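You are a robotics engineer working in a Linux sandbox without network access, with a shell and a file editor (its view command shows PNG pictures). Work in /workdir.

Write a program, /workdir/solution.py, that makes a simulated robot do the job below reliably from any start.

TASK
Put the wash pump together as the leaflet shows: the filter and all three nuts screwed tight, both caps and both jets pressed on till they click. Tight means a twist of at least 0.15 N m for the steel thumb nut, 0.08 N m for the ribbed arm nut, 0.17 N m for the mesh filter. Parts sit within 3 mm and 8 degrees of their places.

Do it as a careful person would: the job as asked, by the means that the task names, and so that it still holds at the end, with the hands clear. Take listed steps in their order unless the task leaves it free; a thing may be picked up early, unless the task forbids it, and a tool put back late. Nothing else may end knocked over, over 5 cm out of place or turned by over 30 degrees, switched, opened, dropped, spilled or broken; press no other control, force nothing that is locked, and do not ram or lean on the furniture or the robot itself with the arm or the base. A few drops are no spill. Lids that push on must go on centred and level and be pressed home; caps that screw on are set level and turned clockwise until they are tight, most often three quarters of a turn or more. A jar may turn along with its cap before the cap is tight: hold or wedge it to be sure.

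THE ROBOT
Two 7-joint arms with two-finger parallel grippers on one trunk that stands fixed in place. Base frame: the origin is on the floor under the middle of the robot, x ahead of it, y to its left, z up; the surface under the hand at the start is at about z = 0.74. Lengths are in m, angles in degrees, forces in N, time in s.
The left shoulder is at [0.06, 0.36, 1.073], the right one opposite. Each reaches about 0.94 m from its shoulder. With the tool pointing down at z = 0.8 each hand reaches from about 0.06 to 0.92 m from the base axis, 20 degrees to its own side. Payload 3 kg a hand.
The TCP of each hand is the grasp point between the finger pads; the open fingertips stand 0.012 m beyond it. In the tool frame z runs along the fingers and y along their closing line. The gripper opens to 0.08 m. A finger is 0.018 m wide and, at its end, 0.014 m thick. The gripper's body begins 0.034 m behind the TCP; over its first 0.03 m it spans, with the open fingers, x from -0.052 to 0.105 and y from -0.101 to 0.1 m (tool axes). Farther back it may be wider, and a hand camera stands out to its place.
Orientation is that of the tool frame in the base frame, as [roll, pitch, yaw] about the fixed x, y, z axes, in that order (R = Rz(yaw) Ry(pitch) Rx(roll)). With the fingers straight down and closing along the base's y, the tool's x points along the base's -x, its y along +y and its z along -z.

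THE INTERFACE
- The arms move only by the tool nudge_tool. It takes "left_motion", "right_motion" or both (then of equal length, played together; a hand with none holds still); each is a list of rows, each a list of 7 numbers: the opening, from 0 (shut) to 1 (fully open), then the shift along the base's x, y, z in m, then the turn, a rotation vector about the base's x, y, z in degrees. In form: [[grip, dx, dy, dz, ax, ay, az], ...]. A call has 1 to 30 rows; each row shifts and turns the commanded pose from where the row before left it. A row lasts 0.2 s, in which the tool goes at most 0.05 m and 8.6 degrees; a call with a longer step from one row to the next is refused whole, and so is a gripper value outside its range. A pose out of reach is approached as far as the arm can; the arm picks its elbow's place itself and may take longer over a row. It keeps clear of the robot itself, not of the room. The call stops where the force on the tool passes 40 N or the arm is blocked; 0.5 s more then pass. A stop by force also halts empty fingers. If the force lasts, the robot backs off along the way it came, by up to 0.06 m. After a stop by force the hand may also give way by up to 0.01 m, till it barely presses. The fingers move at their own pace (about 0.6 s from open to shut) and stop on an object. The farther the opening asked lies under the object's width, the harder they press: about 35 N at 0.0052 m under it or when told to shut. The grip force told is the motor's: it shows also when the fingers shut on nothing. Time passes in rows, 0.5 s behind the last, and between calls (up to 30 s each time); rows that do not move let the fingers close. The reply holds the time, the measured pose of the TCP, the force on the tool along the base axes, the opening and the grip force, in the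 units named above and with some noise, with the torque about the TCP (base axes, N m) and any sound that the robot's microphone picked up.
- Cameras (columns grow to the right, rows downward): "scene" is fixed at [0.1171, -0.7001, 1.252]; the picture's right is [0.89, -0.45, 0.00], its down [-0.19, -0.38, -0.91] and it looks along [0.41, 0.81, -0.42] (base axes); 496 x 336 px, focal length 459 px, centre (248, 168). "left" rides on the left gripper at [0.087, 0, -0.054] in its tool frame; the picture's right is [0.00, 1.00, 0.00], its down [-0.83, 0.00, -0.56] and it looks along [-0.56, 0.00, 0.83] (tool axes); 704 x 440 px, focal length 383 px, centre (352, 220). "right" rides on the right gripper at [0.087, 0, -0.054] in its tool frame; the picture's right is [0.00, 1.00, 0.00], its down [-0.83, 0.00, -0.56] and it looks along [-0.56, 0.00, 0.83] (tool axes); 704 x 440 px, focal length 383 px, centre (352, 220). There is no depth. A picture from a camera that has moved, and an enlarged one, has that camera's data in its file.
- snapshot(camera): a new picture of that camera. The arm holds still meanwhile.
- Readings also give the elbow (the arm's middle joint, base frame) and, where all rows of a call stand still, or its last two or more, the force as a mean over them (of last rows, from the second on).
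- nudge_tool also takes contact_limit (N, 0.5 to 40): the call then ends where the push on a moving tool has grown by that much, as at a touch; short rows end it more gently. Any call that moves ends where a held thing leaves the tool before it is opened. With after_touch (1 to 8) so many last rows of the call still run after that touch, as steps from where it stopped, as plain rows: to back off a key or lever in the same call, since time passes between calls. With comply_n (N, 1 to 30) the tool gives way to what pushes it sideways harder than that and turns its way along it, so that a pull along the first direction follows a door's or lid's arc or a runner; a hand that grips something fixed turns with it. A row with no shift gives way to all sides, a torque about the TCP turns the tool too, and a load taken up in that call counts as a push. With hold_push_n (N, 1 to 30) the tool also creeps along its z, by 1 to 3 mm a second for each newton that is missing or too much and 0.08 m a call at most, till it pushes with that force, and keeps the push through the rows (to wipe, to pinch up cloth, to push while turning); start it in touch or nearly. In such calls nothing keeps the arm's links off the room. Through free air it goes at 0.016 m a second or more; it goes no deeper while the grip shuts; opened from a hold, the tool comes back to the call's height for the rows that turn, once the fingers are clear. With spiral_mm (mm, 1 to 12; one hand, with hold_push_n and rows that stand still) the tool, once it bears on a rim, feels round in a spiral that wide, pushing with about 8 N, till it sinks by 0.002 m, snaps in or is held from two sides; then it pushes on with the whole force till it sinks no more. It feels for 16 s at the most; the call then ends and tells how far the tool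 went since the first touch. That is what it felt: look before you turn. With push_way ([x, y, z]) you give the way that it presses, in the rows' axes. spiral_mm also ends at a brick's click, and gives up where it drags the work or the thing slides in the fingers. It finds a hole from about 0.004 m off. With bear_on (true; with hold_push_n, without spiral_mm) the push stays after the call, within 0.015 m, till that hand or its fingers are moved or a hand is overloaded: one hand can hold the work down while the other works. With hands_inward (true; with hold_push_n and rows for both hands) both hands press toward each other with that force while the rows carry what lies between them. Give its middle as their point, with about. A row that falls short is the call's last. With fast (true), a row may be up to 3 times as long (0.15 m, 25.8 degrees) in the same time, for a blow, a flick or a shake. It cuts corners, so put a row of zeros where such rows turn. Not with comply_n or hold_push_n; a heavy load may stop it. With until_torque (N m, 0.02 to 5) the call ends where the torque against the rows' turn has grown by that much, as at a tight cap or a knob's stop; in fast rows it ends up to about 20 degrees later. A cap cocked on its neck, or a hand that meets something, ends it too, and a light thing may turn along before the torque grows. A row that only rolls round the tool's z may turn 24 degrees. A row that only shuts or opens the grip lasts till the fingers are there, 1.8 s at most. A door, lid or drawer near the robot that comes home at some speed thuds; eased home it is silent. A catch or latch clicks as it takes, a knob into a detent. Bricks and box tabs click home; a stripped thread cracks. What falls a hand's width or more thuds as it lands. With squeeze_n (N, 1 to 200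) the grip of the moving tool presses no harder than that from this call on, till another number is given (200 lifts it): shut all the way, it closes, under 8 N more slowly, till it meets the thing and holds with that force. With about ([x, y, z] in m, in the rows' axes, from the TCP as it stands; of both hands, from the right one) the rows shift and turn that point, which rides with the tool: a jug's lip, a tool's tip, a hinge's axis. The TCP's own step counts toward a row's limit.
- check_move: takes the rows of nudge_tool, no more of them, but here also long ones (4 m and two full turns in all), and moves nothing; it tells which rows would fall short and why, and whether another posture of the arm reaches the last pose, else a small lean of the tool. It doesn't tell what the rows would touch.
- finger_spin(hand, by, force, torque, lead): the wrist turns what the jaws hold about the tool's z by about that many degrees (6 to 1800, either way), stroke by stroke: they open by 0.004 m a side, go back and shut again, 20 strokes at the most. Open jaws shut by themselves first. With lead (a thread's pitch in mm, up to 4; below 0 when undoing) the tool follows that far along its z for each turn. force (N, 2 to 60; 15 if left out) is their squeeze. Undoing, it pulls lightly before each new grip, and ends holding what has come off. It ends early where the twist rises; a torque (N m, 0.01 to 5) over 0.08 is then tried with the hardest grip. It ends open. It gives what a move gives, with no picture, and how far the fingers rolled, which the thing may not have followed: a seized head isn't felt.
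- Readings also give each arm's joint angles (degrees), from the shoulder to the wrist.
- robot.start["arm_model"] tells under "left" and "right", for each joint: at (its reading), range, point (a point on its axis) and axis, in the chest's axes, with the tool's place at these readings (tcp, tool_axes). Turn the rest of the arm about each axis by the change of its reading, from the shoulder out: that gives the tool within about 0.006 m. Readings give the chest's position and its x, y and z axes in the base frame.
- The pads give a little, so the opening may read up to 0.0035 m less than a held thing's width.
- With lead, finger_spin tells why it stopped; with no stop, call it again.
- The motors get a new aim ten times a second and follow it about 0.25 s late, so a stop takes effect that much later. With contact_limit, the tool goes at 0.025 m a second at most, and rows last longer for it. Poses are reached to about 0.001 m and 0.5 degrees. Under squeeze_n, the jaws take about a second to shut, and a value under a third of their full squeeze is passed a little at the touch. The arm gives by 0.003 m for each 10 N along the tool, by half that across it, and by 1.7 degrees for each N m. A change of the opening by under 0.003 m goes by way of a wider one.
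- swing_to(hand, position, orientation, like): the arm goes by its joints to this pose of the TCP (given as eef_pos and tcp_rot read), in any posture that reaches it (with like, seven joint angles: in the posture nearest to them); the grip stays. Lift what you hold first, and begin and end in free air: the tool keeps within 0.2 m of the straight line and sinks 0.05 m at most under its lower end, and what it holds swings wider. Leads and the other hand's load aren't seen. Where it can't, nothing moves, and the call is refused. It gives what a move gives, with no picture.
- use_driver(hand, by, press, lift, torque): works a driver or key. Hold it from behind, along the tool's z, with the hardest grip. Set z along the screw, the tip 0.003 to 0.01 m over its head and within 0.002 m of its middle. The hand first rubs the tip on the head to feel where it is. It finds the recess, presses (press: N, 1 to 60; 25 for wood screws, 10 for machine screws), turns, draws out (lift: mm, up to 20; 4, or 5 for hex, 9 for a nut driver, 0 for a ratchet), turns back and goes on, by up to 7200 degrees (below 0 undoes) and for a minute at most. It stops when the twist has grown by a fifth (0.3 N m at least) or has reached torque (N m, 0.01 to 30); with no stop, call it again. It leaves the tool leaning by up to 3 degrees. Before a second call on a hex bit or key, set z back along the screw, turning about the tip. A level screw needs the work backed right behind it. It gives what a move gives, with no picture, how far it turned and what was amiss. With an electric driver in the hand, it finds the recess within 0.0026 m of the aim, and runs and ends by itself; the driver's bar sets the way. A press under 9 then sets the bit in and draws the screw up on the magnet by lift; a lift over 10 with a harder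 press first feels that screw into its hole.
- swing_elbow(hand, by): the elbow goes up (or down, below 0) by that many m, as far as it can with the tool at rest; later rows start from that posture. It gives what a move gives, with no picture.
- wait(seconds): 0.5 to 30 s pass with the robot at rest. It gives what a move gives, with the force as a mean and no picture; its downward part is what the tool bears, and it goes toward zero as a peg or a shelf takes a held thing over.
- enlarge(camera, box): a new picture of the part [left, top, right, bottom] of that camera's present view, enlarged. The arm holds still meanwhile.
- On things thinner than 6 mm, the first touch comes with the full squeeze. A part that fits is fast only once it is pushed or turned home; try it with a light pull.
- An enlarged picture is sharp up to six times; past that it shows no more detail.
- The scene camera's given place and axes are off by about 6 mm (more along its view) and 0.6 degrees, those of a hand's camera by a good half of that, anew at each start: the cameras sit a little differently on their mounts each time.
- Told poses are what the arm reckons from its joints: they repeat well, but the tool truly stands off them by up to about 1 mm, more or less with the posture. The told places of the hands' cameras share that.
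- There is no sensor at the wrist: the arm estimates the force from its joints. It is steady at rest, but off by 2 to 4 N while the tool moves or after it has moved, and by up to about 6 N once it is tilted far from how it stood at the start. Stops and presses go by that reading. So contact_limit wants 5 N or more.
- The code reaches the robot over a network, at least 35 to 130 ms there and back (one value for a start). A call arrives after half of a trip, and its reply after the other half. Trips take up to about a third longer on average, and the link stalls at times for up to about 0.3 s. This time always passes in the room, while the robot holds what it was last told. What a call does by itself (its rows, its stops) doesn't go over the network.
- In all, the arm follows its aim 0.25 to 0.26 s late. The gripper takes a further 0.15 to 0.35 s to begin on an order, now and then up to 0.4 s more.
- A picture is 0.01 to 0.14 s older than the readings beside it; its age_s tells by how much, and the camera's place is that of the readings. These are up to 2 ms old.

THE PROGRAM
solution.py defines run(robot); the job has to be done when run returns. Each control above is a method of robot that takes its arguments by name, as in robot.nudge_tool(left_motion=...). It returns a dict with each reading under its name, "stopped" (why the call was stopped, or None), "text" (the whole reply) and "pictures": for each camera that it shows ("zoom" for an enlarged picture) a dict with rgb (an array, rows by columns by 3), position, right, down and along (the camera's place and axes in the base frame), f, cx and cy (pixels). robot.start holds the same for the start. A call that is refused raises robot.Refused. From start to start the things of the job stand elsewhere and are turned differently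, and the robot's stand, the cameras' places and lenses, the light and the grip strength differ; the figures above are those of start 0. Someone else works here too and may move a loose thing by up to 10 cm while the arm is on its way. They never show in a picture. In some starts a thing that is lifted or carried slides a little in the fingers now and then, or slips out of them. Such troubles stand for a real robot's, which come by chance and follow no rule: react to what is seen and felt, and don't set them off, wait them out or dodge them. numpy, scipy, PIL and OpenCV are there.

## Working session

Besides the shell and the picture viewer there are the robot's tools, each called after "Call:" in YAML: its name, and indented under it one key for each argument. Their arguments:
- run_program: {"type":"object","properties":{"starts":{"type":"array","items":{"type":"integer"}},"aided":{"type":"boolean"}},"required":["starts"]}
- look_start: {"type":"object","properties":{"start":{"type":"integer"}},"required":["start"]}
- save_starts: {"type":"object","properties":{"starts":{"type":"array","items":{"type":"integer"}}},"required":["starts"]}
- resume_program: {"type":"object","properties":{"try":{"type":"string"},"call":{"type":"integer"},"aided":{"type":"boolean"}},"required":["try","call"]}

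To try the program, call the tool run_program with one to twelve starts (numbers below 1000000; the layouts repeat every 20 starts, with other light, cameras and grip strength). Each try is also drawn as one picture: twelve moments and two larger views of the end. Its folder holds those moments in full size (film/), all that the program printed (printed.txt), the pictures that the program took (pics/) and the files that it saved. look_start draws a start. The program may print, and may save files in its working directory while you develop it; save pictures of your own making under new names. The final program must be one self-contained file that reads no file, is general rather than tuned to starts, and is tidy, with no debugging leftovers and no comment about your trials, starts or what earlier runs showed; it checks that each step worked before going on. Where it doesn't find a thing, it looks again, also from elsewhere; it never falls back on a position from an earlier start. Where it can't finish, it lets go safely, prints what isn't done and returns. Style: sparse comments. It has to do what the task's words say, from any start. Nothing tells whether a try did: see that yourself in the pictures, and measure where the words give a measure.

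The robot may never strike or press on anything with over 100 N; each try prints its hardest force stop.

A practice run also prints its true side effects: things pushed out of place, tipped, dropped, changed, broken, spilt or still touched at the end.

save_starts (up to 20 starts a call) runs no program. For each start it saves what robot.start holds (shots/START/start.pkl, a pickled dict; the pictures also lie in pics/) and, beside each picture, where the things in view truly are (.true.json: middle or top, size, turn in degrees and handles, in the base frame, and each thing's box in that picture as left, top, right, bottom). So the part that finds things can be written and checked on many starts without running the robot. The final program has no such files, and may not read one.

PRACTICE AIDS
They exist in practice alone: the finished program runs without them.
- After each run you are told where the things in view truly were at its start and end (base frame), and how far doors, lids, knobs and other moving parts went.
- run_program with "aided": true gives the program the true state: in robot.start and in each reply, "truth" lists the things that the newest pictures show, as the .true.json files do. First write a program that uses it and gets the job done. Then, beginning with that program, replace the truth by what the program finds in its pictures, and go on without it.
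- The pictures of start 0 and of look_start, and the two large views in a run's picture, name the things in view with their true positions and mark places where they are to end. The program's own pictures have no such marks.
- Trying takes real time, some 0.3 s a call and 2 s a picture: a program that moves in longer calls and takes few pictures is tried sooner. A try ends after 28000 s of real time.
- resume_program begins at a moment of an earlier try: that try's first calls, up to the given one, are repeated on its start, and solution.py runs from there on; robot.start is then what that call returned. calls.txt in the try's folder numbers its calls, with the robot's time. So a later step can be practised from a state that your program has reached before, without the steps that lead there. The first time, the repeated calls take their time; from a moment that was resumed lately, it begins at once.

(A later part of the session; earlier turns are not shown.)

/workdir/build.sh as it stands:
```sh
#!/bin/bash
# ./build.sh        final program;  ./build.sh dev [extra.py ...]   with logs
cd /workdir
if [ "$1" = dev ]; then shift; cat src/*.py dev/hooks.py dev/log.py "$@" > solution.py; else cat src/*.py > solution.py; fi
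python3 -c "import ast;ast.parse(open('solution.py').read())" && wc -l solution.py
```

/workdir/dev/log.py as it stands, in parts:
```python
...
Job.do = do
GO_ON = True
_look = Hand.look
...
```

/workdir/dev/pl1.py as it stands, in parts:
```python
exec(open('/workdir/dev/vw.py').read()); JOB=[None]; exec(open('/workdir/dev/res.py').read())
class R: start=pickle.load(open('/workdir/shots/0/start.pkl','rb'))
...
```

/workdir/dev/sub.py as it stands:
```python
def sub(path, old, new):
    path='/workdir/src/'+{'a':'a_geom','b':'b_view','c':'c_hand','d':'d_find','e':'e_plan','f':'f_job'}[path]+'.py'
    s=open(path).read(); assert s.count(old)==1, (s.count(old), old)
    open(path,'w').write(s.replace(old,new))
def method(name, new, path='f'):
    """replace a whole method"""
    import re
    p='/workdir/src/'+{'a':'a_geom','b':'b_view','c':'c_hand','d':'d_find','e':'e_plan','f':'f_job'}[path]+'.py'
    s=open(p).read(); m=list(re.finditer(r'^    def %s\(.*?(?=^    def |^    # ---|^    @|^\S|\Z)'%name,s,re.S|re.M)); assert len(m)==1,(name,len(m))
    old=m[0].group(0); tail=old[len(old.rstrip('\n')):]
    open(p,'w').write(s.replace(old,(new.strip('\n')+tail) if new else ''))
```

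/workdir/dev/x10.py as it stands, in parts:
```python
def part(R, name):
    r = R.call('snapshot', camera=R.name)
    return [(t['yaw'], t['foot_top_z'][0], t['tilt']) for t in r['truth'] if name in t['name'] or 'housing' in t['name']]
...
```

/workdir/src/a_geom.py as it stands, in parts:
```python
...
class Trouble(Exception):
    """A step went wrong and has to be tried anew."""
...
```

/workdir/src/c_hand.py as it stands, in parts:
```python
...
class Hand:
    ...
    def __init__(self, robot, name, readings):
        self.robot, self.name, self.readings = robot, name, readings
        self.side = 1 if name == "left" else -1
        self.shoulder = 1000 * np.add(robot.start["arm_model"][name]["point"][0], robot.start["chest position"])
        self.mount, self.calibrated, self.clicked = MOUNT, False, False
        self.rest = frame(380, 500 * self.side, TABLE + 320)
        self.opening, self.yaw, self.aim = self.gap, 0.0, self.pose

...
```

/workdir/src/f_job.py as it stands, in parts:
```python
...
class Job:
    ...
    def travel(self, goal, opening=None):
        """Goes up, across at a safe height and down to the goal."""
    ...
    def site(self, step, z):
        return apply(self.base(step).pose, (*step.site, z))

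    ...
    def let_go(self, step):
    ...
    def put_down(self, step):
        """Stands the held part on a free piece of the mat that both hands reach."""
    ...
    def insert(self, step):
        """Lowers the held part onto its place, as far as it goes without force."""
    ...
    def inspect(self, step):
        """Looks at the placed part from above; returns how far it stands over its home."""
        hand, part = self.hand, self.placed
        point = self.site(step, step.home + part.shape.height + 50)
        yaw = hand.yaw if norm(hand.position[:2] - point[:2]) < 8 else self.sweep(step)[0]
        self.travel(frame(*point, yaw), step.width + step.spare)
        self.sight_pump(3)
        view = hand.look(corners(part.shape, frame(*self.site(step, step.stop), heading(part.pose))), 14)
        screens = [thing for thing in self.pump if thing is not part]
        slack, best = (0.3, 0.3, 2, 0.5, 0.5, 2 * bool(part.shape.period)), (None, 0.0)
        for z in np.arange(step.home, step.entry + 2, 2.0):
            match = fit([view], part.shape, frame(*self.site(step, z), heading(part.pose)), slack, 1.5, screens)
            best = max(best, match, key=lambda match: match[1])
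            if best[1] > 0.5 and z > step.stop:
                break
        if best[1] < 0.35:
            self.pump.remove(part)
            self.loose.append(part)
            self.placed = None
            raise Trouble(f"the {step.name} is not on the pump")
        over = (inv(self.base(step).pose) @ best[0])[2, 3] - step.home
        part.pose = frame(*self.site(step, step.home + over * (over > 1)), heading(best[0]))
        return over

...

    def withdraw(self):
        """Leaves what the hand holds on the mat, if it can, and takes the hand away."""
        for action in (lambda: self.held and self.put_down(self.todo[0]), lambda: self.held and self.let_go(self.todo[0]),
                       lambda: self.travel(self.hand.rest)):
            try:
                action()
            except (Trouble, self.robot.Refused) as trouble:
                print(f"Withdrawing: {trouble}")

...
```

```bash
cd /workdir && for d in runs/029_start110 runs/036_start148 runs/036_start159 runs/026_start46; do echo "== $d"; grep -n "left the tool" $d/log.txt | cut -d: -f1 | while read n; do awk -v n=$n 'NR>=n-7 && NR<=n' $d/log.txt | grep nudge | cut -c1-190; echo; done; done | head -60
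```

```text
== runs/029_start110
 403 t636     l nudge 1 {'contact_limit': 10} (475.50 318.50 753.30 | 0.02 0.10 78.9) gap 42.1/0 [-0.6, 2.6, 0.1] [-0.19, -0.08, 0.1]  
 405 t638     l nudge 1 {'squeeze_n': 25} (475.50 318.50 753.30 | 0.00 0.00 78.9) gap 29.0/23 [-0.1, 2.0, -0.7] [-0.11, -0.07, 0.03]  
 407 t639     l nudge 4  (475.60 318.40 880.20 | 0.02 0.10 78.9) gap 29.0/23 [0.8, 0.5, -0.6] [-0.09, 0.08, -0.04]  
 408 t642     l nudge 20  (503.50 187.30 881.80 | 0.10 0.03 15.0) gap 0.0/14 [-0.6, 1.5, -0.9] [-0.09, -0.07, 0.1] stopped in row 10 (left hand): the held thing left the tool; the commanded 

== runs/036_start148
 456 t704     l nudge 1 {'contact_limit': 10} (452.40 200.40 784.90 | -0.05 -0.13 -67.1) gap 64.1/0 [0.6, -1.4, 2.2] [0.13, 0.16, -0.14]  
 458 t705     l nudge 1 {'squeeze_n': 16} (452.40 200.20 784.90 | -0.09 -0.04 -67.1) gap 51.5/15 [0.9, -1.5, 2.3] [0.12, 0.2, -0.19]  
 460 t707     l nudge 3  (452.50 200.40 860.90 | 0.08 -0.18 -67.1) gap 22.4/0 [2.1, -0.5, 0.2] [-0.03, 0.27, -0.25] stopped in row 3 (left hand): the held thing left the tool; the commanded 

== runs/036_start159
 227 t368     r nudge 1 {'contact_limit': 10} (663.60 -131.00 760.70 | -0.09 0.04 65.9) gap 35.9/0 [-1.2, 0.6, -0.3] [-0.13, -0.13, -0.1]  
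 229 t370     r nudge 1 {'squeeze_n': 35} (663.50 -131.00 760.60 | -0.09 0.04 65.9) gap 23.0/33 [-2.5, 0.9, -1.2] [-0.11, -0.21, -0.12]  
 231 t372     r nudge 4  (663.60 -130.40 889.30 | -0.09 0.04 65.9) gap 23.0/32 [-1.4, 0.9, -1.6] [-0.05, -0.3, -0.09]  
 232 t374     r nudge 20  (577.60 -72.30 889.90 | 0.01 -0.36 125.3) gap 0.6/0 [-2.3, -0.1, -0.8] [0.08, -0.29, -0.07] stopped in row 9 (right hand): the held thing left the tool; the command

 474 t830     r nudge 1 {'contact_limit': 10} (298.00 -82.50 785.20 | -0.00 0.00 94.4) gap 63.8/0 [-0.6, 0.2, -1.2] [-0.05, -0.08, 0.03]  
 476 t832     r nudge 1 {'squeeze_n': 16} (298.00 -82.50 784.90 | 0.10 0.01 94.4) gap 51.5/16 [-1.8, 0.2, -0.9] [-0.02, -0.17, 0.05]  
 478 t835     r nudge 3  (297.50 -82.70 860.40 | -0.00 0.00 94.4) gap 31.8/0 [-1.6, -0.2, -0.3] [-0.04, -0.2, -0.06] stopped in row 3 (right hand): the held thing left the tool; the commande

 505 t883     r nudge 1 {'contact_limit': 10} (272.50 -85.30 784.40 | 0.21 -0.07 97.4) gap 63.8/0 [-0.7, 1.8, -0.7] [-0.15, -0.16, -0.01]  
 507 t885     r nudge 1 {'squeeze_n': 16} (272.60 -85.20 784.30 | 0.21 -0.07 97.4) gap 51.1/14 [-1.2, 2.0, -0.6] [-0.17, -0.19, -0.03]  
 509 t888     r nudge 3  (272.70 -85.10 860.50 | 0.31 -0.06 97.4) gap 31.6/0 [-0.6, 1.5, -1.8] [-0.28, -0.11, -0.2] stopped in row 3 (right hand): the held thing left the tool; the commanded

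 614 t1030     l nudge 1 {'contact_limit': 15} (375.40 0.30 858.50 | -0.25 0.17 -33.9) gap 45.8/0 [1.0, -1.7, 3.2] [0.43, 0.34, 0.29]  
 616 t1032     l nudge 3  (374.50 0.90 803.90 | 0.14 0.04 -29.0) gap 45.8/0 [1.6, 0.3, 0.0] [0.21, 0.2, -0.05]  
 617 t1033     l nudge 1 {'contact_limit': 15} (374.60 0.20 789.20 | 0.14 0.04 -29.0) gap 45.8/0 [0.6, 0.0, 3.7] [0.19, 0.18, -0.06]  
 619 t1035     l nudge 1 {'contact_limit': 10} (375.40 0.40 763.30 | 0.14 0.04 -29.0) gap 45.8/0 [-1.2, 0.5, 3.6] [0.12, 0.09, 0.09]  
 621 t1037     l nudge 1 {'squeeze_n': 30} (375.50 0.40 763.30 | 0.14 0.04 -29.0) gap 32.8/24 [-0.8, 0.8, 3.3] [0.14, 0.11, 0.07] stopped in row 1 (left hand): the held thing left the tool; 

== runs/026_start46
```

```bash
cd /workdir && export OPENBLAS_NUM_THREADS=1 && cp -r src src_bak_0155 && python3 - <<'E'
import sys; sys.path.insert(0,'/workdir/dev')
from sub import *
sub('c','self.opening, self.yaw, self.aim = self.gap, 0.0, self.pose','self.opening, self.yaw, self.aim, self.start = self.gap, 0.0, self.pose, self.pose')
sub('f','''        hand, part = self.hand, self.placed
        point = self.site(step, step.home + part.shape.height + 50)
''','''        hand, part = self.hand, self.placed
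        if not part:
            raise Trouble(f"the {step.name} was let go beside its place")
        point = self.site(step, step.home + part.shape.height + 50)
''')
method('withdraw','''
    def unload(self):
        """Leaves what the hand holds on the mat, or else where it is."""
        try:
            self.put_down(self.todo[0])
        finally:
            if self.held:
                self.let_go(self.todo[0])

    def withdraw(self):
        """Takes the empty hands back to where they began."""
        for hand in sorted(self.hands, key=lambda hand: hand is not self.hand):
            self.hand = hand
            for action in [self.unload] * bool(self.held) + [lambda: self.travel(hand.start)]:
                try:
                    action()
                except (Trouble, self.robot.Refused) as trouble:
                    print(f"Withdrawing: {trouble}")
''')
E
sed -i 's/^GO_ON = True/GO_ON = False/' dev/log.py
./build.sh dev && python3 dev/mock.py 22 | tail -3; tail -5 /tmp/mock/log.txt | cut -c1-200
```

```text
1739 solution.py
The pump is put together.
4.197774648666382
 447 t425     fit#0 v161 jet (626.00 187.00 830.00 | -0.00 0.00 0.2) 0.90  TRUE(759 170 740 yaw 67 tilt 0)
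 447 t425   over 0.00
 447 t425 ok   jet l over 0.0 call 447 t425 real 4
 448 t428     l nudge 13  (519.40 296.10 1092.70 | 0.00 -0.00 -0.0) gap 22.0/0 [0.0, 0.0, 0.0] [0.0, 0.0, 0.0]  ['heard: snap']
 449 t430     r nudge 8  (508.70 -214.90 1054.30 | 0.00 -0.10 0.0) gap 22.0/0 [0.0, 0.0, 0.0] [0.0, 0.0, 0.0]  ['heard: snap']
```

Call:
run_program:
  starts: [1000,1001,1002,1003,1004,1005,1006,1007,1008,1009,1010,1011]
  aided: false

```text
start 1000: the program ran to its end; ended at 856 s after 568 calls; force stops 0; side effects: none; picture: runs/037_start1000/film.png
truly, at the start (base frame, m): pump housing middle [0.512, 0.054, 0.764], turned -87.0 degrees; shaft seal middle [0.574, 0.256, 0.744], turned 44.0 degrees; pump impeller middle [0.638, 0.229, 0.75], turned -102.0 degrees; pump cover middle [0.446, 0.29, 0.778], turned -16.0 degrees; thrust ring middle [0.64, 0.317, 0.745], turned 58.0 degrees; spare spray arm middle [0.34, 0.072, 0.749], turned -59.0 degrees; drain valve middle [0.549, 0.182, 0.757], turned 37.0 degrees; coarse strainer middle [0.4, -0.098, 0.759], turned 111.0 degrees; impeller cap middle [0.528, 0.229, 0.745], turned -134.0 degrees; steel thumb nut middle [0.671, -0.217, 0.749], turned -160.0 degrees; steel thumb nut middle [0.624, -0.064, 0.749], turned -11.0 degrees; ribbed arm nut middle [0.402, -0.179, 0.748], turned 88.0 degrees; spray jet middle [0.341, -0.16, 0.746], turned 159.0 degrees; spray jet middle [0.3, -0.062, 0.746], turned -144.0 degrees; valve cap middle [0.631, 0.095, 0.752], turned -177.0 degrees; mesh filter middle [0.491, -0.11, 0.763], turned -57.0 degrees
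truly, at the end (base frame, m): pump housing middle [0.509, 0.053, 0.764], turned -87.0 degrees; pump cover middle [0.497, 0.088, 0.808], turned -87.0 degrees; thrust ring middle [0.497, 0.088, 0.815], turned 25.0 degrees; spare spray arm middle [0.497, 0.088, 0.828], turned -85.0 degrees; coarse strainer middle [0.478, -0.004, 0.795], turned 114.0 degrees; steel thumb nut middle [0.449, 0.085, 0.783], turned 102.0 degrees; steel thumb nut middle [0.545, 0.09, 0.783], turned -82.0 degrees; ribbed arm nut middle [0.497, 0.088, 0.845], turned -106.0 degrees; spray jet middle [0.503, 0.006, 0.837], turned 173.0 degrees; spray jet middle [0.49, 0.169, 0.837], turned -122.0 degrees; valve cap middle [0.544, -0.007, 0.782], turned 110.0 degrees; mesh filter middle [0.478, -0.004, 0.773], turned -167.0 degrees; soap pump middle [0.62, -0.445, 0.808], turned -90.0 degrees; red cartridge middle [0.42, 0.41, 0.763], turned -90.0 degrees; wooden pump holder middle [0.62, -0.445, 0.763], turned -90.0 degrees; acrylic knob middle [0.505, 0.44, 0.751], turned -90.0 degrees
The pump is put together.

start 1001: the program ran to its end; ended at 946 s after 600 calls; force stops 0; side effects: none; picture: runs/037_start1001/film.png
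truly, at the start (base frame, m): pump housing middle [0.566, -0.104, 0.764], turned -78.0 degrees; shaft seal middle [0.418, 0.201, 0.744], turned -108.0 degrees; pump impeller middle [0.475, 0.063, 0.75], turned -22.0 degrees; pump cover middle [0.553, 0.182, 0.778], turned 138.0 degrees; thrust ring middle [0.331, -0.284, 0.745], turned 134.0 degrees; spare spray arm middle [0.289, 0.182, 0.749], turned -99.0 degrees; drain valve middle [0.614, -0.239, 0.757], turned 147.0 degrees; coarse strainer middle [0.48, -0.321, 0.759], turned 125.0 degrees; impeller cap middle [0.354, -0.034, 0.745], turned -98.0 degrees; steel thumb nut middle [0.409, -0.257, 0.749], turned -118.0 degrees; steel thumb nut middle [0.418, -0.05, 0.749], turned 36.0 degrees; ribbed arm nut middle [0.383, 0.036, 0.748], turned 106.0 degrees; spray jet middle [0.276, -0.183, 0.746], turned 153.0 degrees; spray jet middle [0.576, -0.286, 0.746], turned 123.0 degrees; valve cap middle [0.366, -0.186, 0.752], turned 50.0 degrees; mesh filter middle [0.614, 0.05, 0.763], turned 90.0 degrees
truly, at the end (base frame, m): pump housing middle [0.563, -0.103, 0.764], turned -77.0 degrees; pump cover middle [0.545, -0.071, 0.808], turned 103.0 degrees; thrust ring middle [0.545, -0.071, 0.815], turned -173.0 degrees; spare spray arm middle [0.545, -0.071, 0.828], turned -77.0 degrees; coarse strainer middle [0.543, -0.165, 0.795], turned 143.0 degrees; steel thumb nut middle [0.592, -0.061, 0.783], turned -175.0 degrees; steel thumb nut middle [0.499, -0.082, 0.783], turned 133.0 degrees; ribbed arm nut middle [0.545, -0.071, 0.844], turned -10.0 degrees; spray jet middle [0.526, 0.009, 0.837], turned -170.0 degrees; spray jet middle [0.563, -0.151, 0.837], turned 175.0 degrees; valve cap middle [0.608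, -0.157, 0.782], turned 41.0 degrees; mesh filter middle [0.542, -0.165, 0.773], turned -9.0 degrees; soap pump middle [0.62, -0.595, 0.808], turned -90.0 degrees; red cartridge middle [0.42, 0.26, 0.763], turned -90.0 degrees; blue button middle [0.355, 0.26, 0.747], turned -90.0 degrees; acrylic knob middle [0.505, 0.29, 0.751], turned -90.0 degrees
thumb nut: the thumb nut is not where it was
The pump is put together.

start 1002: the program ran to its end; ended at 862 s after 572 calls; force stops 0; side effects: none; picture: runs/037_start1002/film.png
truly, at the start (base frame, m): pump housing middle [0.636, 0.07, 0.764], turned -90.0 degrees; shaft seal middle [0.507, 0.058, 0.744], turned -136.0 degrees; pump impeller middle [0.605, 0.385, 0.75], turned -115.0 degrees; pump cover middle [0.606, 0.263, 0.778], turned 88.0 degrees; thrust ring middle [0.366, 0.325, 0.745], turned 73.0 degrees; spare spray arm middle [0.385, 0.181, 0.749], turned -78.0 degrees; drain valve middle [0.761, 0.001, 0.757], turned 148.0 degrees; coarse strainer middle [0.368, 0.028, 0.759], turned -49.0 degrees; impeller cap middle [0.511, 0.23, 0.745], turned 108.0 degrees; steel thumb nut middle [0.39, -0.074, 0.749], turned -52.0 degrees; steel thumb nut middle [0.672, -0.144, 0.749], turned -166.0 degrees; ribbed arm nut middle [0.572, -0.15, 0.748], turned 36.0 degrees; spray jet middle [0.515, -0.023, 0.746], turned 107.0 degrees; spray jet middle [0.759, 0.17, 0.746], turned 67.0 degrees; valve cap middle [0.577, -0.062, 0.752], turned -175.0 degrees; mesh filter middle [0.707, -0.077, 0.763], turned 60.0 degrees
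truly, at the end (base frame, m): pump housing middle [0.636, 0.07, 0.764], turned -89.0 degrees; pump cover middle [0.625, 0.105, 0.808], turned 91.0 degrees; spare spray arm middle [0.624, 0.105, 0.828], turned -89.0 degrees; coarse strainer middle [0.602, 0.015, 0.795], turned -18.0 degrees; steel thumb nut middle [0.673, 0.105, 0.783], turned 51.0 degrees; steel thumb nut middle [0.577, 0.103, 0.783], turned 85.0 degrees; ribbed arm nut middle [0.625, 0.105, 0.844], turned -30.0 degrees; spray jet middle [0.623, 0.187, 0.837], turned 45.0 degrees; spray jet middle [0.626, 0.023, 0.837], turned 1.0 degrees; valve cap middle [0.669, 0.008, 0.782], turned 161.0 degrees; mesh filter middle [0.603, 0.014, 0.773], turned -43.0 degrees; soap pump middle [0.72, -0.395, 0.808], turned -90.0 degrees; wooden pump holder middle [0.72, -0.395, 0.763], turned -90.0 degrees; pump collar middle [0.645, -0.45, 0.748], turned -90.0 degrees; red cartridge middle [0.52, 0.46, 0.763], turned -90.0 degrees; blue button middle [0.455, 0.46, 0.747], turned -90.0 degrees
The pump is put together.

start 1003: the program ran to its end; ended at 880 s after 579 calls; force stops 0; side effects: none; picture: runs/037_start1003/film.png
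truly, at the start (base frame, m): pump housing middle [0.525, 0.0, 0.764], turned -90.0 degrees; shaft seal middle [0.509, 0.313, 0.744], turned -74.0 degrees; pump impeller middle [0.328, -0.19, 0.75], turned -1.0 degrees; pump cover middle [0.451, 0.155, 0.778], turned 85.0 degrees; thrust ring middle [0.341, 0.137, 0.745], turned -110.0 degrees; spare spray arm middle [0.378, 0.0, 0.749], turned -89.0 degrees; drain valve middle [0.435, -0.13, 0.757], turned 158.0 degrees; coarse strainer middle [0.603, -0.152, 0.759], turned 153.0 degrees; steel thumb nut middle [0.27, -0.095, 0.749], turned -176.0 degrees; steel thumb nut middle [0.392, -0.24, 0.749], turned -29.0 degrees; ribbed arm nut middle [0.338, 0.193, 0.748], turned 92.0 degrees; spray jet middle [0.264, -0.149, 0.746], turned -28.0 degrees; spray jet middle [0.314, 0.054, 0.746], turned 10.0 degrees; valve cap middle [0.617, 0.261, 0.752], turned 4.0 degrees; mesh filter middle [0.494, -0.219, 0.763], turned 8.0 degrees; soap pump middle [0.62, -0.495, 0.808], turned -90.0 degrees
truly, at the end (base frame, m): pump housing middle [0.523, 0.002, 0.764], turned -91.0 degrees; pump cover middle [0.514, 0.037, 0.808], turned 89.0 degrees; thrust ring middle [0.514, 0.037, 0.815], turned -117.0 degrees; spare spray arm middle [0.514, 0.037, 0.828], turned -91.0 degrees; coarse strainer middle [0.489, -0.053, 0.795], turned 168.0 degrees; steel thumb nut middle [0.562, 0.036, 0.783], turned 91.0 degrees; steel thumb nut middle [0.466, 0.038, 0.783], turned -103.0 degrees; ribbed arm nut middle [0.514, 0.037, 0.844], turned 1.0 degrees; spray jet middle [0.513, -0.045, 0.837], turned -30.0 degrees; spray jet middle [0.515, 0.119, 0.837], turned 17.0 degrees; valve cap middle [0.554, -0.061, 0.782], turned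 -72.0 degrees; mesh filter middle [0.488, -0.053, 0.773], turned -105.0 degrees; soap pump middle [0.62, -0.495, 0.808], turned -90.0 degrees; wooden pump holder middle [0.62, -0.495, 0.763], turned -90.0 degrees; pump collar middle [0.545, -0.55, 0.748], turned -90.0 degrees; amber soap bottle middle [0.705, -0.54, 0.791], turned -90.0 degrees
The pump is put together.

start 1004: the program ran to its end; ended at 835 s after 550 calls; force stops 0; side effects: none; picture: runs/037_start1004/film.png
truly, at the start (base frame, m): pump housing middle [0.479, 0.007, 0.764], turned -171.0 degrees; shaft seal middle [0.546, 0.128, 0.744], turned 13.0 degrees; pump impeller middle [0.588, 0.305, 0.75], turned 159.0 degrees; pump cover middle [0.369, 0.24, 0.778], turned 115.0 degrees; thrust ring middle [0.376, 0.145, 0.745], turned -160.0 degrees; spare spray arm middle [0.289, 0.012, 0.749], turned -111.0 degrees; drain valve middle [0.584, 0.159, 0.757], turned 164.0 degrees; coarse strainer middle [0.617, -0.184, 0.759], turned -88.0 degrees; impeller cap middle [0.479, 0.249, 0.745], turned 53.0 degrees; steel thumb nut middle [0.444, -0.228, 0.749], turned -34.0 degrees; steel thumb nut middle [0.511, -0.126, 0.749], turned -15.0 degrees; ribbed arm nut middle [0.273, -0.252, 0.748], turned 173.0 degrees; spray jet middle [0.388, -0.138, 0.746], turned 107.0 degrees; spray jet middle [0.517, -0.188, 0.746], turned -109.0 degrees; valve cap middle [0.641, -0.022, 0.752], turned 27.0 degrees; mesh filter middle [0.317, -0.183, 0.763], turned -117.0 degrees
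truly, at the end (base frame, m): pump housing middle [0.482, 0.006, 0.764], turned -173.0 degrees; pump cover middle [0.516, 0.02, 0.808], turned 7.0 degrees; thrust ring middle [0.516, 0.02, 0.815], turned 153.0 degrees; spare spray arm middle [0.517, 0.02, 0.828], turned -173.0 degrees; coarse strainer middle [0.424, 0.033, 0.795], turned -43.0 degrees; steel thumb nut middle [0.51, 0.068, 0.783], turned 15.0 degrees; steel thumb nut middle [0.522, -0.027, 0.783], turned -7.0 degrees; ribbed arm nut middle [0.516, 0.02, 0.845], turned -137.0 degrees; spray jet middle [0.598, 0.03, 0.837], turned 109.0 degrees; spray jet middle [0.435, 0.01, 0.837], turned -84.0 degrees; valve cap middle [0.425, -0.033, 0.782], turned 67.0 degrees; mesh filter middle [0.424, 0.033, 0.773], turned 39.0 degrees; soap pump middle [0.62, -0.495, 0.808], turned -90.0 degrees; red cartridge middle [0.42, 0.36, 0.763], turned -90.0 degrees; acrylic knob middle [0.505, 0.39, 0.751], turned -90.0 degrees; chrome bell middle [0.59, 0.405, 0.757], turned -90.0 degrees
The pump is put together.

start 1005: the program ran to its end; ended at 955 s after 599 calls; force stops 0; side effects: none; picture: runs/037_start1005/film.png
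truly, at the start (base frame, m): pump housing middle [0.579, -0.022, 0.764], turned -92.0 degrees; shaft seal middle [0.439, 0.053, 0.744], turned 175.0 degrees; pump impeller middle [0.338, 0.034, 0.75], turned -166.0 degrees; pump cover middle [0.667, 0.237, 0.778], turned 20.0 degrees; thrust ring middle [0.489, 0.236, 0.745], turned -87.0 degrees; spare spray arm middle [0.386, -0.083, 0.749], turned -32.0 degrees; drain valve middle [0.565, 0.106, 0.757], turned 101.0 degrees; coarse strainer middle [0.582, -0.276, 0.759], turned -113.0 degrees; impeller cap middle [0.684, -0.101, 0.745], turned 90.0 degrees; steel thumb nut middle [0.429, -0.311, 0.749], turned 92.0 degrees; steel thumb nut middle [0.65, -0.306, 0.749], turned -58.0 degrees; ribbed arm nut middle [0.41, 0.103, 0.748], turned -159.0 degrees; spray jet middle [0.602, -0.167, 0.746], turned -167.0 degrees; spray jet middle [0.534, -0.147, 0.746], turned -131.0 degrees; valve cap middle [0.664, -0.159, 0.752], turned -175.0 degrees; mesh filter middle [0.361, -0.267, 0.763], turned -92.0 degrees
truly, at the end (base frame, m): pump housing middle [0.58, -0.022, 0.764], turned -92.0 degrees; pump cover middle [0.571, 0.014, 0.808], turned -92.0 degrees; thrust ring middle [0.571, 0.014, 0.815], turned -72.0 degrees; spare spray arm middle [0.571, 0.014, 0.828], turned -93.0 degrees; coarse strainer middle [0.544, -0.075, 0.795], turned -91.0 degrees; steel thumb nut middle [0.619, 0.012, 0.783], turned 176.0 degrees; steel thumb nut middle [0.523, 0.015, 0.783], turned 179.0 degrees; ribbed arm nut middle [0.571, 0.014, 0.844], turned 117.0 degrees; spray jet middle [0.575, 0.096, 0.837], turned 144.0 degrees; spray jet middle [0.567, -0.068, 0.837], turned -145.0 degrees; valve cap middle [0.61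, -0.085, 0.782], turned -151.0 degrees; mesh filter middle [0.544, -0.075, 0.773], turned 167.0 degrees; red cartridge middle [0.47, 0.31, 0.763], turned -90.0 degrees; acrylic knob middle [0.555, 0.34, 0.751], turned -90.0 degrees; chrome bell middle [0.64, 0.355, 0.757], turned -90.0 degrees; wash pump leaflet middle [0.809, -0.094, 0.873], turned -90.0 degrees
thrust ring: the thrust ring is not where it was
The pump is put together.

start 1006: the program ran to its end; ended at 979 s after 603 calls; force stops 0; side effects: none; picture: runs/037_start1006/film.png
truly, at the start (base frame, m): pump housing middle [0.575, -0.1, 0.764], turned -90.0 degrees; shaft seal middle [0.416, -0.043, 0.744], turned -175.0 degrees; pump impeller middle [0.512, 0.062, 0.75], turned -180.0 degrees; pump cover middle [0.603, 0.071, 0.778], turned -1.0 degrees; thrust ring middle [0.445, -0.09, 0.745], turned 103.0 degrees; spare spray arm middle [0.455, -0.257, 0.749], turned -90.0 degrees; drain valve middle [0.685, 0.031, 0.757], turned 122.0 degrees; coarse strainer middle [0.544, -0.354, 0.759], turned -40.0 degrees; impeller cap middle [0.47, 0.196, 0.745], turned -151.0 degrees; steel thumb nut middle [0.349, -0.26, 0.749], turned 161.0 degrees; steel thumb nut middle [0.446, 0.06, 0.749], turned 8.0 degrees; ribbed arm nut middle [0.632, -0.24, 0.748], turned 170.0 degrees; spray jet middle [0.719, -0.304, 0.746], turned -60.0 degrees; spray jet middle [0.313, -0.072, 0.746], turned -38.0 degrees; valve cap middle [0.712, -0.059, 0.752], turned 168.0 degrees; mesh filter middle [0.56, -0.251, 0.763], turned -157.0 degrees
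truly, at the end (base frame, m): pump housing middle [0.572, -0.098, 0.764], turned -91.0 degrees; pump cover middle [0.563, -0.063, 0.808], turned -91.0 degrees; thrust ring middle [0.563, -0.062, 0.815], turned 173.0 degrees; spare spray arm middle [0.563, -0.062, 0.828], turned -91.0 degrees; coarse strainer middle [0.538, -0.153, 0.795], turned 88.0 degrees; steel thumb nut middle [0.61, -0.064, 0.783], turned 101.0 degrees; steel thumb nut middle [0.514, -0.062, 0.783], turned 100.0 degrees; ribbed arm nut middle [0.563, -0.063, 0.844], turned 83.0 degrees; spray jet middle [0.562, -0.144, 0.837], turned -22.0 degrees; spray jet middle [0.563, 0.02, 0.837], turned -23.0 degrees; valve cap middle [0.603, -0.16, 0.782], turned -168.0 degrees; mesh filter middle [0.537, -0.153, 0.773], turned 93.0 degrees; red cartridge middle [0.47, 0.26, 0.763], turned -90.0 degrees; blue button middle [0.405, 0.26, 0.747], turned -90.0 degrees; acrylic knob middle [0.555, 0.29, 0.751], turned -90.0 degrees; knurled bonnet nut middle [0.475, 0.325, 0.747], turned -90.0 degrees
seal: the seal is not where it was
The pump is put together.

start 1007: the program ran to its end; ended at 954 s after 596 calls; force stops 0; side effects: none; picture: runs/037_start1007/film.png
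truly, at the start (base frame, m): pump housing middle [0.559, 0.025, 0.764], turned -87.0 degrees; shaft seal middle [0.503, 0.249, 0.744], turned -79.0 degrees; pump impeller middle [0.353, 0.219, 0.75], turned 126.0 degrees; pump cover middle [0.676, 0.219, 0.778], turned -139.0 degrees; thrust ring middle [0.571, 0.22, 0.745], turned 146.0 degrees; spare spray arm middle [0.404, -0.043, 0.749], turned 105.0 degrees; drain valve middle [0.329, 0.025, 0.757], turned -12.0 degrees; coarse strainer middle [0.708, -0.15, 0.759], turned 128.0 degrees; impeller cap middle [0.422, 0.135, 0.745], turned 3.0 degrees; steel thumb nut middle [0.333, -0.245, 0.749], turned 170.0 degrees; steel thumb nut middle [0.598, -0.258, 0.749], turned 134.0 degrees; ribbed arm nut middle [0.434, -0.264, 0.748], turned 87.0 degrees; spray jet middle [0.725, 0.055, 0.746], turned 64.0 degrees; spray jet middle [0.537, -0.199, 0.746], turned -17.0 degrees; valve cap middle [0.674, 0.1, 0.752], turned 109.0 degrees; mesh filter middle [0.577, -0.139, 0.763], turned -94.0 degrees
truly, at the end (base frame, m): pump housing middle [0.557, 0.025, 0.764], turned -87.0 degrees; pump cover middle [0.546, 0.06, 0.808], turned -87.0 degrees; thrust ring middle [0.546, 0.06, 0.815], turned 119.0 degrees; spare spray arm middle [0.545, 0.06, 0.828], turned 93.0 degrees; coarse strainer middle [0.526, -0.032, 0.795], turned 139.0 degrees; steel thumb nut middle [0.593, 0.062, 0.783], turned -71.0 degrees; steel thumb nut middle [0.497, 0.057, 0.783], turned 29.0 degrees; ribbed arm nut middle [0.546, 0.06, 0.844], turned 172.0 degrees; spray jet middle [0.55, -0.022, 0.837], turned 1.0 degrees; spray jet middle [0.54, 0.142, 0.837], turned -6.0 degrees; valve cap middle [0.593, -0.035, 0.782], turned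 75.0 degrees; mesh filter middle [0.527, -0.032, 0.773], turned 163.0 degrees; red cartridge middle [0.47, 0.36, 0.763], turned -90.0 degrees; soap pump middle [0.67, -0.495, 0.808], turned -90.0 degrees; blue button middle [0.405, 0.36, 0.747], turned -90.0 degrees; acrylic knob middle [0.555, 0.39, 0.751], turned -90.0 degrees
strainer: the strainer is not where it was
The pump is put together.

start 1008: the program ran to its end; ended at 923 s after 595 calls; force stops 0; side effects: none; picture: runs/037_start1008/film.png
truly, at the start (base frame, m): pump housing middle [0.633, 0.022, 0.764], turned 98.0 degrees; shaft seal middle [0.491, -0.043, 0.744], turned -89.0 degrees; pump impeller middle [0.536, 0.251, 0.75], turned 33.0 degrees; pump cover middle [0.676, 0.294, 0.778], turned 106.0 degrees; thrust ring middle [0.437, 0.106, 0.745], turned 26.0 degrees; spare spray arm middle [0.431, -0.239, 0.749], turned -96.0 degrees; drain valve middle [0.768, 0.035, 0.757], turned 78.0 degrees; coarse strainer middle [0.576, -0.163, 0.759], turned 25.0 degrees; impeller cap middle [0.438, 0.198, 0.745], turned -89.0 degrees; steel thumb nut middle [0.444, -0.063, 0.749], turned -159.0 degrees; steel thumb nut middle [0.504, -0.099, 0.749], turned -37.0 degrees; ribbed arm nut middle [0.383, -0.042, 0.748], turned -6.0 degrees; spray jet middle [0.818, -0.206, 0.746], turned -5.0 degrees; spray jet middle [0.516, -0.261, 0.746], turned 123.0 degrees; valve cap middle [0.693, 0.208, 0.752], turned 174.0 degrees; mesh filter middle [0.698, -0.151, 0.763], turned -84.0 degrees
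truly, at the end (base frame, m): pump housing middle [0.631, 0.02, 0.764], turned 95.0 degrees; pump cover middle [0.644, -0.013, 0.808], turned 95.0 degrees; thrust ring middle [0.644, -0.013, 0.815], turned 22.0 degrees; spare spray arm middle [0.644, -0.013, 0.828], turned -86.0 degrees; coarse strainer middle [0.659, 0.079, 0.795], turned 45.0 degrees; steel thumb nut middle [0.596, -0.018, 0.783], turned -62.0 degrees; steel thumb nut middle [0.692, -0.009, 0.783], turned -105.0 degrees; ribbed arm nut middle [0.644, -0.013, 0.844], turned -113.0 degrees; spray jet middle [0.649, -0.095, 0.837], turned 32.0 degrees; spray jet middle [0.638, 0.069, 0.837], turned -74.0 degrees; valve cap middle [0.593, 0.079, 0.782], turned 108.0 degrees; mesh filter middle [0.659, 0.078, 0.773], turned 163.0 degrees; red cartridge middle [0.52, 0.36, 0.763], turned -90.0 degrees; acrylic knob middle [0.605, 0.39, 0.751], turned -90.0 degrees; blue button middle [0.455, 0.36, 0.747], turned -90.0 degrees; knurled bonnet nut middle [0.525, 0.425, 0.747], turned -90.0 degrees
The pump is put together.

start 1009: the program ran to its end; ended at 958 s after 607 calls; force stops 0; side effects: none; picture: runs/037_start1009/film.png
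truly, at the start (base frame, m): pump housing middle [0.537, 0.059, 0.764], turned -94.0 degrees; shaft seal middle [0.394, 0.333, 0.744], turned -83.0 degrees; pump impeller middle [0.299, 0.005, 0.75], turned 54.0 degrees; pump cover middle [0.62, 0.311, 0.778], turned -107.0 degrees; thrust ring middle [0.477, 0.264, 0.745], turned -137.0 degrees; spare spray arm middle [0.336, 0.164, 0.749], turned -61.0 degrees; drain valve middle [0.518, 0.215, 0.757], turned -50.0 degrees; coarse strainer middle [0.66, -0.106, 0.759], turned -98.0 degrees; impeller cap middle [0.45, 0.197, 0.745], turned -162.0 degrees; steel thumb nut middle [0.408, -0.149, 0.749], turned 131.0 degrees; steel thumb nut middle [0.384, -0.202, 0.749], turned -94.0 degrees; ribbed arm nut middle [0.351, -0.113, 0.748], turned -104.0 degrees; spray jet middle [0.304, -0.073, 0.746], turned 20.0 degrees; spray jet middle [0.75, -0.134, 0.746], turned 19.0 degrees; valve cap middle [0.678, 0.045, 0.752], turned -51.0 degrees; mesh filter middle [0.521, -0.139, 0.763], turned -106.0 degrees
truly, at the end (base frame, m): pump housing middle [0.534, 0.057, 0.764], turned -96.0 degrees; pump cover middle [0.528, 0.093, 0.808], turned -96.0 degrees; thrust ring middle [0.528, 0.094, 0.815], turned -172.0 degrees; spare spray arm middle [0.528, 0.094, 0.828], turned -96.0 degrees; coarse strainer middle [0.494, 0.007, 0.795], turned -83.0 degrees; steel thumb nut middle [0.575, 0.088, 0.783], turned 59.0 degrees; steel thumb nut middle [0.48, 0.098, 0.783], turned -171.0 degrees; ribbed arm nut middle [0.528, 0.093, 0.844], turned 172.0 degrees; spray jet middle [0.537, 0.175, 0.837], turned 29.0 degrees; spray jet middle [0.519, 0.012, 0.837], turned 70.0 degrees; valve cap middle [0.559, -0.007, 0.782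], turned -155.0 degrees; mesh filter middle [0.495, 0.006, 0.773], turned 138.0 degrees; chrome bell middle [0.59, 0.455, 0.757], turned -90.0 degrees; acrylic knob middle [0.505, 0.44, 0.751], turned -90.0 degrees; red cartridge middle [0.42, 0.41, 0.763], turned -90.0 degrees; wash pump leaflet middle [0.832, 0.125, 0.873], turned -89.0 degrees
spray arm: it left the fingers
The pump is put together.

start 1010: the program ran to its end; ended at 1014 s after 638 calls; force stops 0; side effects: none; picture: runs/037_start1010/film.png
truly, at the start (base frame, m): pump housing middle [0.56, -0.029, 0.764], turned -78.0 degrees; shaft seal middle [0.377, 0.21, 0.744], turned -31.0 degrees; pump impeller middle [0.344, 0.113, 0.75], turned 6.0 degrees; pump cover middle [0.633, 0.193, 0.778], turned 5.0 degrees; thrust ring middle [0.475, 0.317, 0.745], turned -138.0 degrees; spare spray arm middle [0.352, -0.044, 0.749], turned -86.0 degrees; drain valve middle [0.535, 0.192, 0.757], turned 55.0 degrees; coarse strainer middle [0.546, -0.197, 0.759], turned -25.0 degrees; impeller cap middle [0.411, 0.102, 0.745], turned -177.0 degrees; steel thumb nut middle [0.42, -0.204, 0.749], turned 156.0 degrees; steel thumb nut middle [0.449, -0.262, 0.749], turned 155.0 degrees; spray jet middle [0.273, 0.075, 0.746], turned -6.0 degrees; spray jet middle [0.401, -0.144, 0.746], turned -76.0 degrees; valve cap middle [0.658, -0.203, 0.752], turned 132.0 degrees; mesh filter middle [0.277, -0.106, 0.763], turned 153.0 degrees; red cartridge middle [0.42, 0.36, 0.763], turned -90.0 degrees
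truly, at the end (base frame, m): pump housing middle [0.557, -0.03, 0.764], turned -79.0 degrees; pump cover middle [0.542, 0.002, 0.808], turned -79.0 degrees; thrust ring middle [0.541, 0.003, 0.815], turned 60.0 degrees; spare spray arm middle [0.541, 0.003, 0.828], turned -81.0 degrees; coarse strainer middle [0.535, -0.091, 0.795], turned -13.0 degrees; steel thumb nut middle [0.588, 0.012, 0.783], turned 106.0 degrees; steel thumb nut middle [0.494, -0.007, 0.783], turned 62.0 degrees; ribbed arm nut middle [0.542, 0.002, 0.844], turned 131.0 degrees; spray jet middle [0.555, -0.078, 0.837], turned 35.0 degrees; spray jet middle [0.528, 0.084, 0.837], turned -57.0 degrees; valve cap middle [0.601, -0.085, 0.782], turned 134.0 degrees; mesh filter middle [0.535, -0.091, 0.773], turned 18.0 degrees; red cartridge middle [0.42, 0.36, 0.763], turned -90.0 degrees; acrylic knob middle [0.505, 0.39, 0.751], turned -90.0 degrees; chrome bell middle [0.59, 0.405, 0.757], turned -90.0 degrees; soap pump middle [0.62, -0.495, 0.808], turned -90.0 degrees
seal: the seal is not where it was
jet: the spray arm is not to be made out
The pump is put together.

start 1011: the program ran to its end; ended at 944 s after 592 calls; force stops 0; side effects: none; picture: runs/037_start1011/film.png
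truly, at the start (base frame, m): pump housing middle [0.633, -0.11, 0.764], turned -88.0 degrees; shaft seal middle [0.412, 0.039, 0.744], turned -121.0 degrees; pump impeller middle [0.394, -0.193, 0.75], turned -76.0 degrees; pump cover middle [0.703, 0.112, 0.778], turned -73.0 degrees; thrust ring middle [0.694, 0.233, 0.745], turned -142.0 degrees; spare spray arm middle [0.428, -0.066, 0.749], turned 151.0 degrees; drain valve middle [0.614, 0.018, 0.757], turned -5.0 degrees; coarse strainer middle [0.524, -0.357, 0.759], turned 175.0 degrees; impeller cap middle [0.481, 0.195, 0.745], turned -43.0 degrees; steel thumb nut middle [0.482, 0.057, 0.749], turned -163.0 degrees; steel thumb nut middle [0.397, -0.287, 0.749], turned -63.0 degrees; ribbed arm nut middle [0.51, -0.234, 0.748], turned -66.0 degrees; spray jet middle [0.451, -0.247, 0.746], turned 14.0 degrees; spray jet middle [0.725, -0.296, 0.746], turned -114.0 degrees; valve cap middle [0.847, -0.288, 0.752], turned -173.0 degrees; mesh filter middle [0.63, -0.266, 0.763], turned -70.0 degrees
truly, at the end (base frame, m): pump housing middle [0.631, -0.111, 0.764], turned -88.0 degrees; pump cover middle [0.621, -0.076, 0.808], turned -88.0 degrees; thrust ring middle [0.621, -0.076, 0.815], turned -159.0 degrees; spare spray arm middle [0.621, -0.076, 0.828], turned 90.0 degrees; coarse strainer middle [0.598, -0.167, 0.795], turned -61.0 degrees; steel thumb nut middle [0.668, -0.074, 0.783], turned 116.0 degrees; steel thumb nut middle [0.572, -0.077, 0.783], turned -128.0 degrees; ribbed arm nut middle [0.621, -0.076, 0.844], turned -141.0 degrees; spray jet middle [0.62, 0.006, 0.837], turned -30.0 degrees; spray jet middle [0.621, -0.158, 0.837], turned -75.0 degrees; valve cap middle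 [0.665, -0.172, 0.782], turned -166.0 degrees; mesh filter middle [0.599, -0.166, 0.773], turned -160.0 degrees; red cartridge middle [0.52, 0.26, 0.763], turned -90.0 degrees; acrylic knob middle [0.605, 0.29, 0.751], turned -90.0 degrees; knurled bonnet nut middle [0.525, 0.325, 0.747], turned -90.0 degrees; blue button middle [0.455, 0.26, 0.747], turned -90.0 degrees
thumb nut: the thumb nut is not where it was
The pump is put together.
```

```bash
cd /workdir; cat dev/scr.py | head -30; python3 dev/scr.py . 037 | cut -c1-210 | head -60
```

```text
import re,glob,sys
for f in sorted(sum([glob.glob('/workdir/runs/%s*/log.txt'%a) for a in sys.argv[2:]],[])):
    L=open(f).read().split('\n'); out=[]
    for i,l in enumerate(L):
        m=re.search(r' screw ([a-z ]+)',l)
        if not m or not re.search(sys.argv[1],m[1]): continue
        over=float(L[i-1].split('over')[1]); fast=0; slow=[]; ang=0; g=''
        for k in L[i+1:]:
            if 'tight' in k: break
            if 'squeeze_n' in k and ' nudge 1 ' not in k: fast+=1
            if 'until_torque' in k:
                slow.append('s'+re.search(r'stopped in row (\d+)',k)[1] if 'stopped' in k else 'F'); ang=int(re.search(r'nudge (\d+)',k)[1]); g=re.search(r' ([lr]) nudge',k)[1]+re.search(r'gap \S+/(\d+)',k)[1]
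        out.append('%s %s o%.1f f%d r%d %s%s'%(m[1][:3],g,over,fast,ang,''.join(slow),'' if 'True' in k else ' NO'))
    print(f.split('/')[-2][-3:],' | '.join(out))
000 thu r36 o5.7 f30 r5 FFFFs5s3 | thu r36 o5.5 f25 r6 s6FFFs6s4 | fil r12 o1.1 f0 r5 s5s2 | arm r20 o7.9 f9 r14 s8s3
001 thu r32 o6.0 f26 r7 Fs7s3 | thu r32 o5.3 f22 r7 FFFFFs7s3 | fil r16 o1.0 f0 r5 s5s2 | arm r18 o7.7 f8 r15 s7Fs10s10s3
002 thu l32 o5.8 f25 r7 FFFs3Fs2s2 | thu r31 o5.5 f23 r7 Fs6FFFs4s3 | fil r11 o1.0 f0 r5 s4s2 | arm l23 o8.7 f9 r15 Fs9s3
003 thu r33 o5.8 f31 r5 FFFFs3s2 | thu l33 o5.5 f23 r7 FFFFFs4s2 | fil r16 o1.4 f0 r5 s5s2 | arm l19 o8.4 f8 r15 Fs15s4
004 thu l32 o5.6 f24 r7 Fs5FFs5s5s3 | thu r31 o5.8 f23 r7 FFFs5s3 | fil r15 o1.8 f0 r10 s7s3 | arm l19 o8.8 f11 r13 s2s3
005 thu r29 o6.5 f35 r5 s3s5s2 | thu r29 o5.5 f25 r6 FFFFFs3s3 | fil r16 o1.2 f0 r5 s3s3 | arm l16 o8.4 f9 r15 FFs15s3
006 thu r30 o5.6 f23 r7 FFFFFs3s7s2 | thu r32 o5.4 f23 r7 FFFFFs3s2 | fil r14 o1.0 f0 r5 s5s2 | arm r18 o8.5 f20 r7 FFs4s3
007 thu l34 o5.4 f23 r7 FFs6Fs3Fs4s2 | thu r33 o5.4 f23 r7 FFFFFs3s3 | fil r13 o1.3 f0 r5 s5s2 | arm r21 o8.4 f8 r15 s15s4s13s2
008 thu r30 o6.1 f24 r7 FFs4s3 | thu r32 o1.9 f5 r7 s2s2 | thu r31 o5.4 f22 r7 FFFFFFs6s3 | fil l12 o1.9 f1 r5 s2s2 | arm r21 o7.9 f8 r15 FFs10s3
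009 thu r32 o5.4 f21 r7 FFFFFs6s2 | thu l34 o5.6 f29 r5 FFFFFs5s2 | fil r12 o1.0 f0 r5 s5s3 | arm r21 o9.1 f10 r15 s10s3
010 thu r30 o5.8 f24 r7 FFFs7s3 | thu r30 o6.0 f32 r5 FFFs3s3 | fil r15 o1.2 f0 r5 s5s2 | arm r17 o8.8 f9 r15 s15s2
011 thu r30 o5.6 f24 r7 FFFFs4s2 | thu r30 o5.7 f24 r7 FFFFs4s2 | fil r16 o1.1 f0 r5 s5s2 | arm r17 o8.8 f11 r13 Fs3s4
```

```bash
cd /workdir && for d in runs/037*; do echo "$d snaps $(grep -c 'heard: snap' $d/log.txt) pop $(grep -c 'heard: pop' $d/log.txt) other: $(grep -o 'heard: [a-z ,]*' $d/log.txt | grep -v 'heard: snap' | sort | uniq -c | tr '\n' ' ') anew $(grep -c set_on_anew $d/log.txt) tips $(grep -c press_with_f $d/log.txt) line $(grep -c line_up $d/log.txt) draw $(grep -c draw_off $d/log.txt) spiral $(grep -c spiral $d/log.txt) put $(grep -c put_down $d/log.txt) maxgrip $(grep -o 'gap [0-9.]*/[0-9]*' $d/log.txt | cut -d/ -f2 | sort -n | tail -1)"; done; grep -n -B14 "not to be made out" runs/037_start1010/log.txt | head -24 | cut -c1-170
```

```text
runs/037_start1000 snaps 4 pop 0 other:  anew 0 tips 0 line 0 draw 1 spiral 0 put 0 maxgrip 37
runs/037_start1001 snaps 4 pop 0 other:  anew 0 tips 0 line 0 draw 2 spiral 2 put 0 maxgrip 32
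runs/037_start1002 snaps 4 pop 0 other:  anew 0 tips 0 line 0 draw 2 spiral 1 put 0 maxgrip 35
runs/037_start1003 snaps 4 pop 0 other:  anew 0 tips 0 line 0 draw 1 spiral 0 put 0 maxgrip 34
runs/037_start1004 snaps 4 pop 0 other:  anew 0 tips 0 line 0 draw 0 spiral 0 put 0 maxgrip 34
runs/037_start1005 snaps 4 pop 0 other:  anew 0 tips 0 line 0 draw 1 spiral 0 put 0 maxgrip 30
runs/037_start1006 snaps 4 pop 0 other:  anew 0 tips 0 line 0 draw 0 spiral 1 put 0 maxgrip 34
runs/037_start1007 snaps 4 pop 0 other:  anew 0 tips 0 line 0 draw 0 spiral 0 put 0 maxgrip 35
runs/037_start1008 snaps 4 pop 0 other:  anew 0 tips 0 line 0 draw 2 spiral 2 put 1 maxgrip 34
runs/037_start1009 snaps 4 pop 0 other:  anew 0 tips 0 line 0 draw 2 spiral 2 put 0 maxgrip 36
runs/037_start1010 snaps 4 pop 0 other:  anew 0 tips 0 line 0 draw 1 spiral 3 put 1 maxgrip 31
runs/037_start1011 snaps 4 pop 0 other:  anew 0 tips 0 line 0 draw 1 spiral 0 put 0 maxgrip 31
873- 542 t872     fit#305 v159 jet (272.83 75.78 740.45 | -0.01 -0.00 0.0) 0.81  -
874- 543 t874     l nudge 1 {'squeeze_n': 35} (272.30 75.50 753.80 | 0.01 0.10 -98.4) gap 15.1/30 [0.1, -2.2, 1.2] [0.37, -0.06, 0.22]  
875- 544 t874     fit#306 v160 jet (-0.36 -0.13 -13.25 | 0.10 -0.15 98.4) 0.71 (272.20 75.87 740.55 | -0.15 0.02 0.0) -
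876- 544 t874   grasp (-0.35 -0.13 -13.35 | 0.10 -0.00 98.4) seen (-0.36 -0.13 -13.25 | 0.10 -0.15 98.4)
877- 544 t874 insert jet
878- 545 t876     l nudge 4  (272.00 75.50 873.40 | 0.20 -0.03 -98.3) gap 15.1/30 [1.9, -0.2, -0.2] [-0.02, 0.14, 0.16]  
879- 546 t878     l nudge 7  (525.80 83.30 890.10 | -0.11 0.08 -80.8) gap 15.1/30 [1.7, -0.5, 0.2] [0.09, 0.07, 0.09]  
880- 547 t878     fit#307 v161 housing (547.28 -31.37 740.56 | -0.16 0.23 -79.3) 0.57  -
881- 547 t878     fit#308 v161 spray arm (541.09 3.62 821.20 | 0.07 -0.12 101.3) 0.68  -
882- 548 t880     l nudge 2  (525.10 83.80 866.80 | -0.11 0.08 -80.8) gap 15.1/30 [1.2, -1.4, 1.6] [0.1, 0.0, 0.08]  
883- 549 t880     fit#309 v162 housing (547.03 -31.34 740.57 | -0.14 0.20 -79.1) 0.55  -
884- 549 t880     fit#310 v162 spray arm (541.83 3.62 820.76 | -0.04 -0.12 102.2) 0.51  -
885- 549 t880     fit#311 v162 spray arm (541.83 3.62 820.76 | -0.04 -0.12 102.2) 0.51  -
886- 549 t880     fit#312 v162 spray arm (540.88 3.51 820.98 | -0.14 -0.15 101.3) 0.54  -
887: 549 t880   ! insert Trouble('the spray arm is not to be made out')
```

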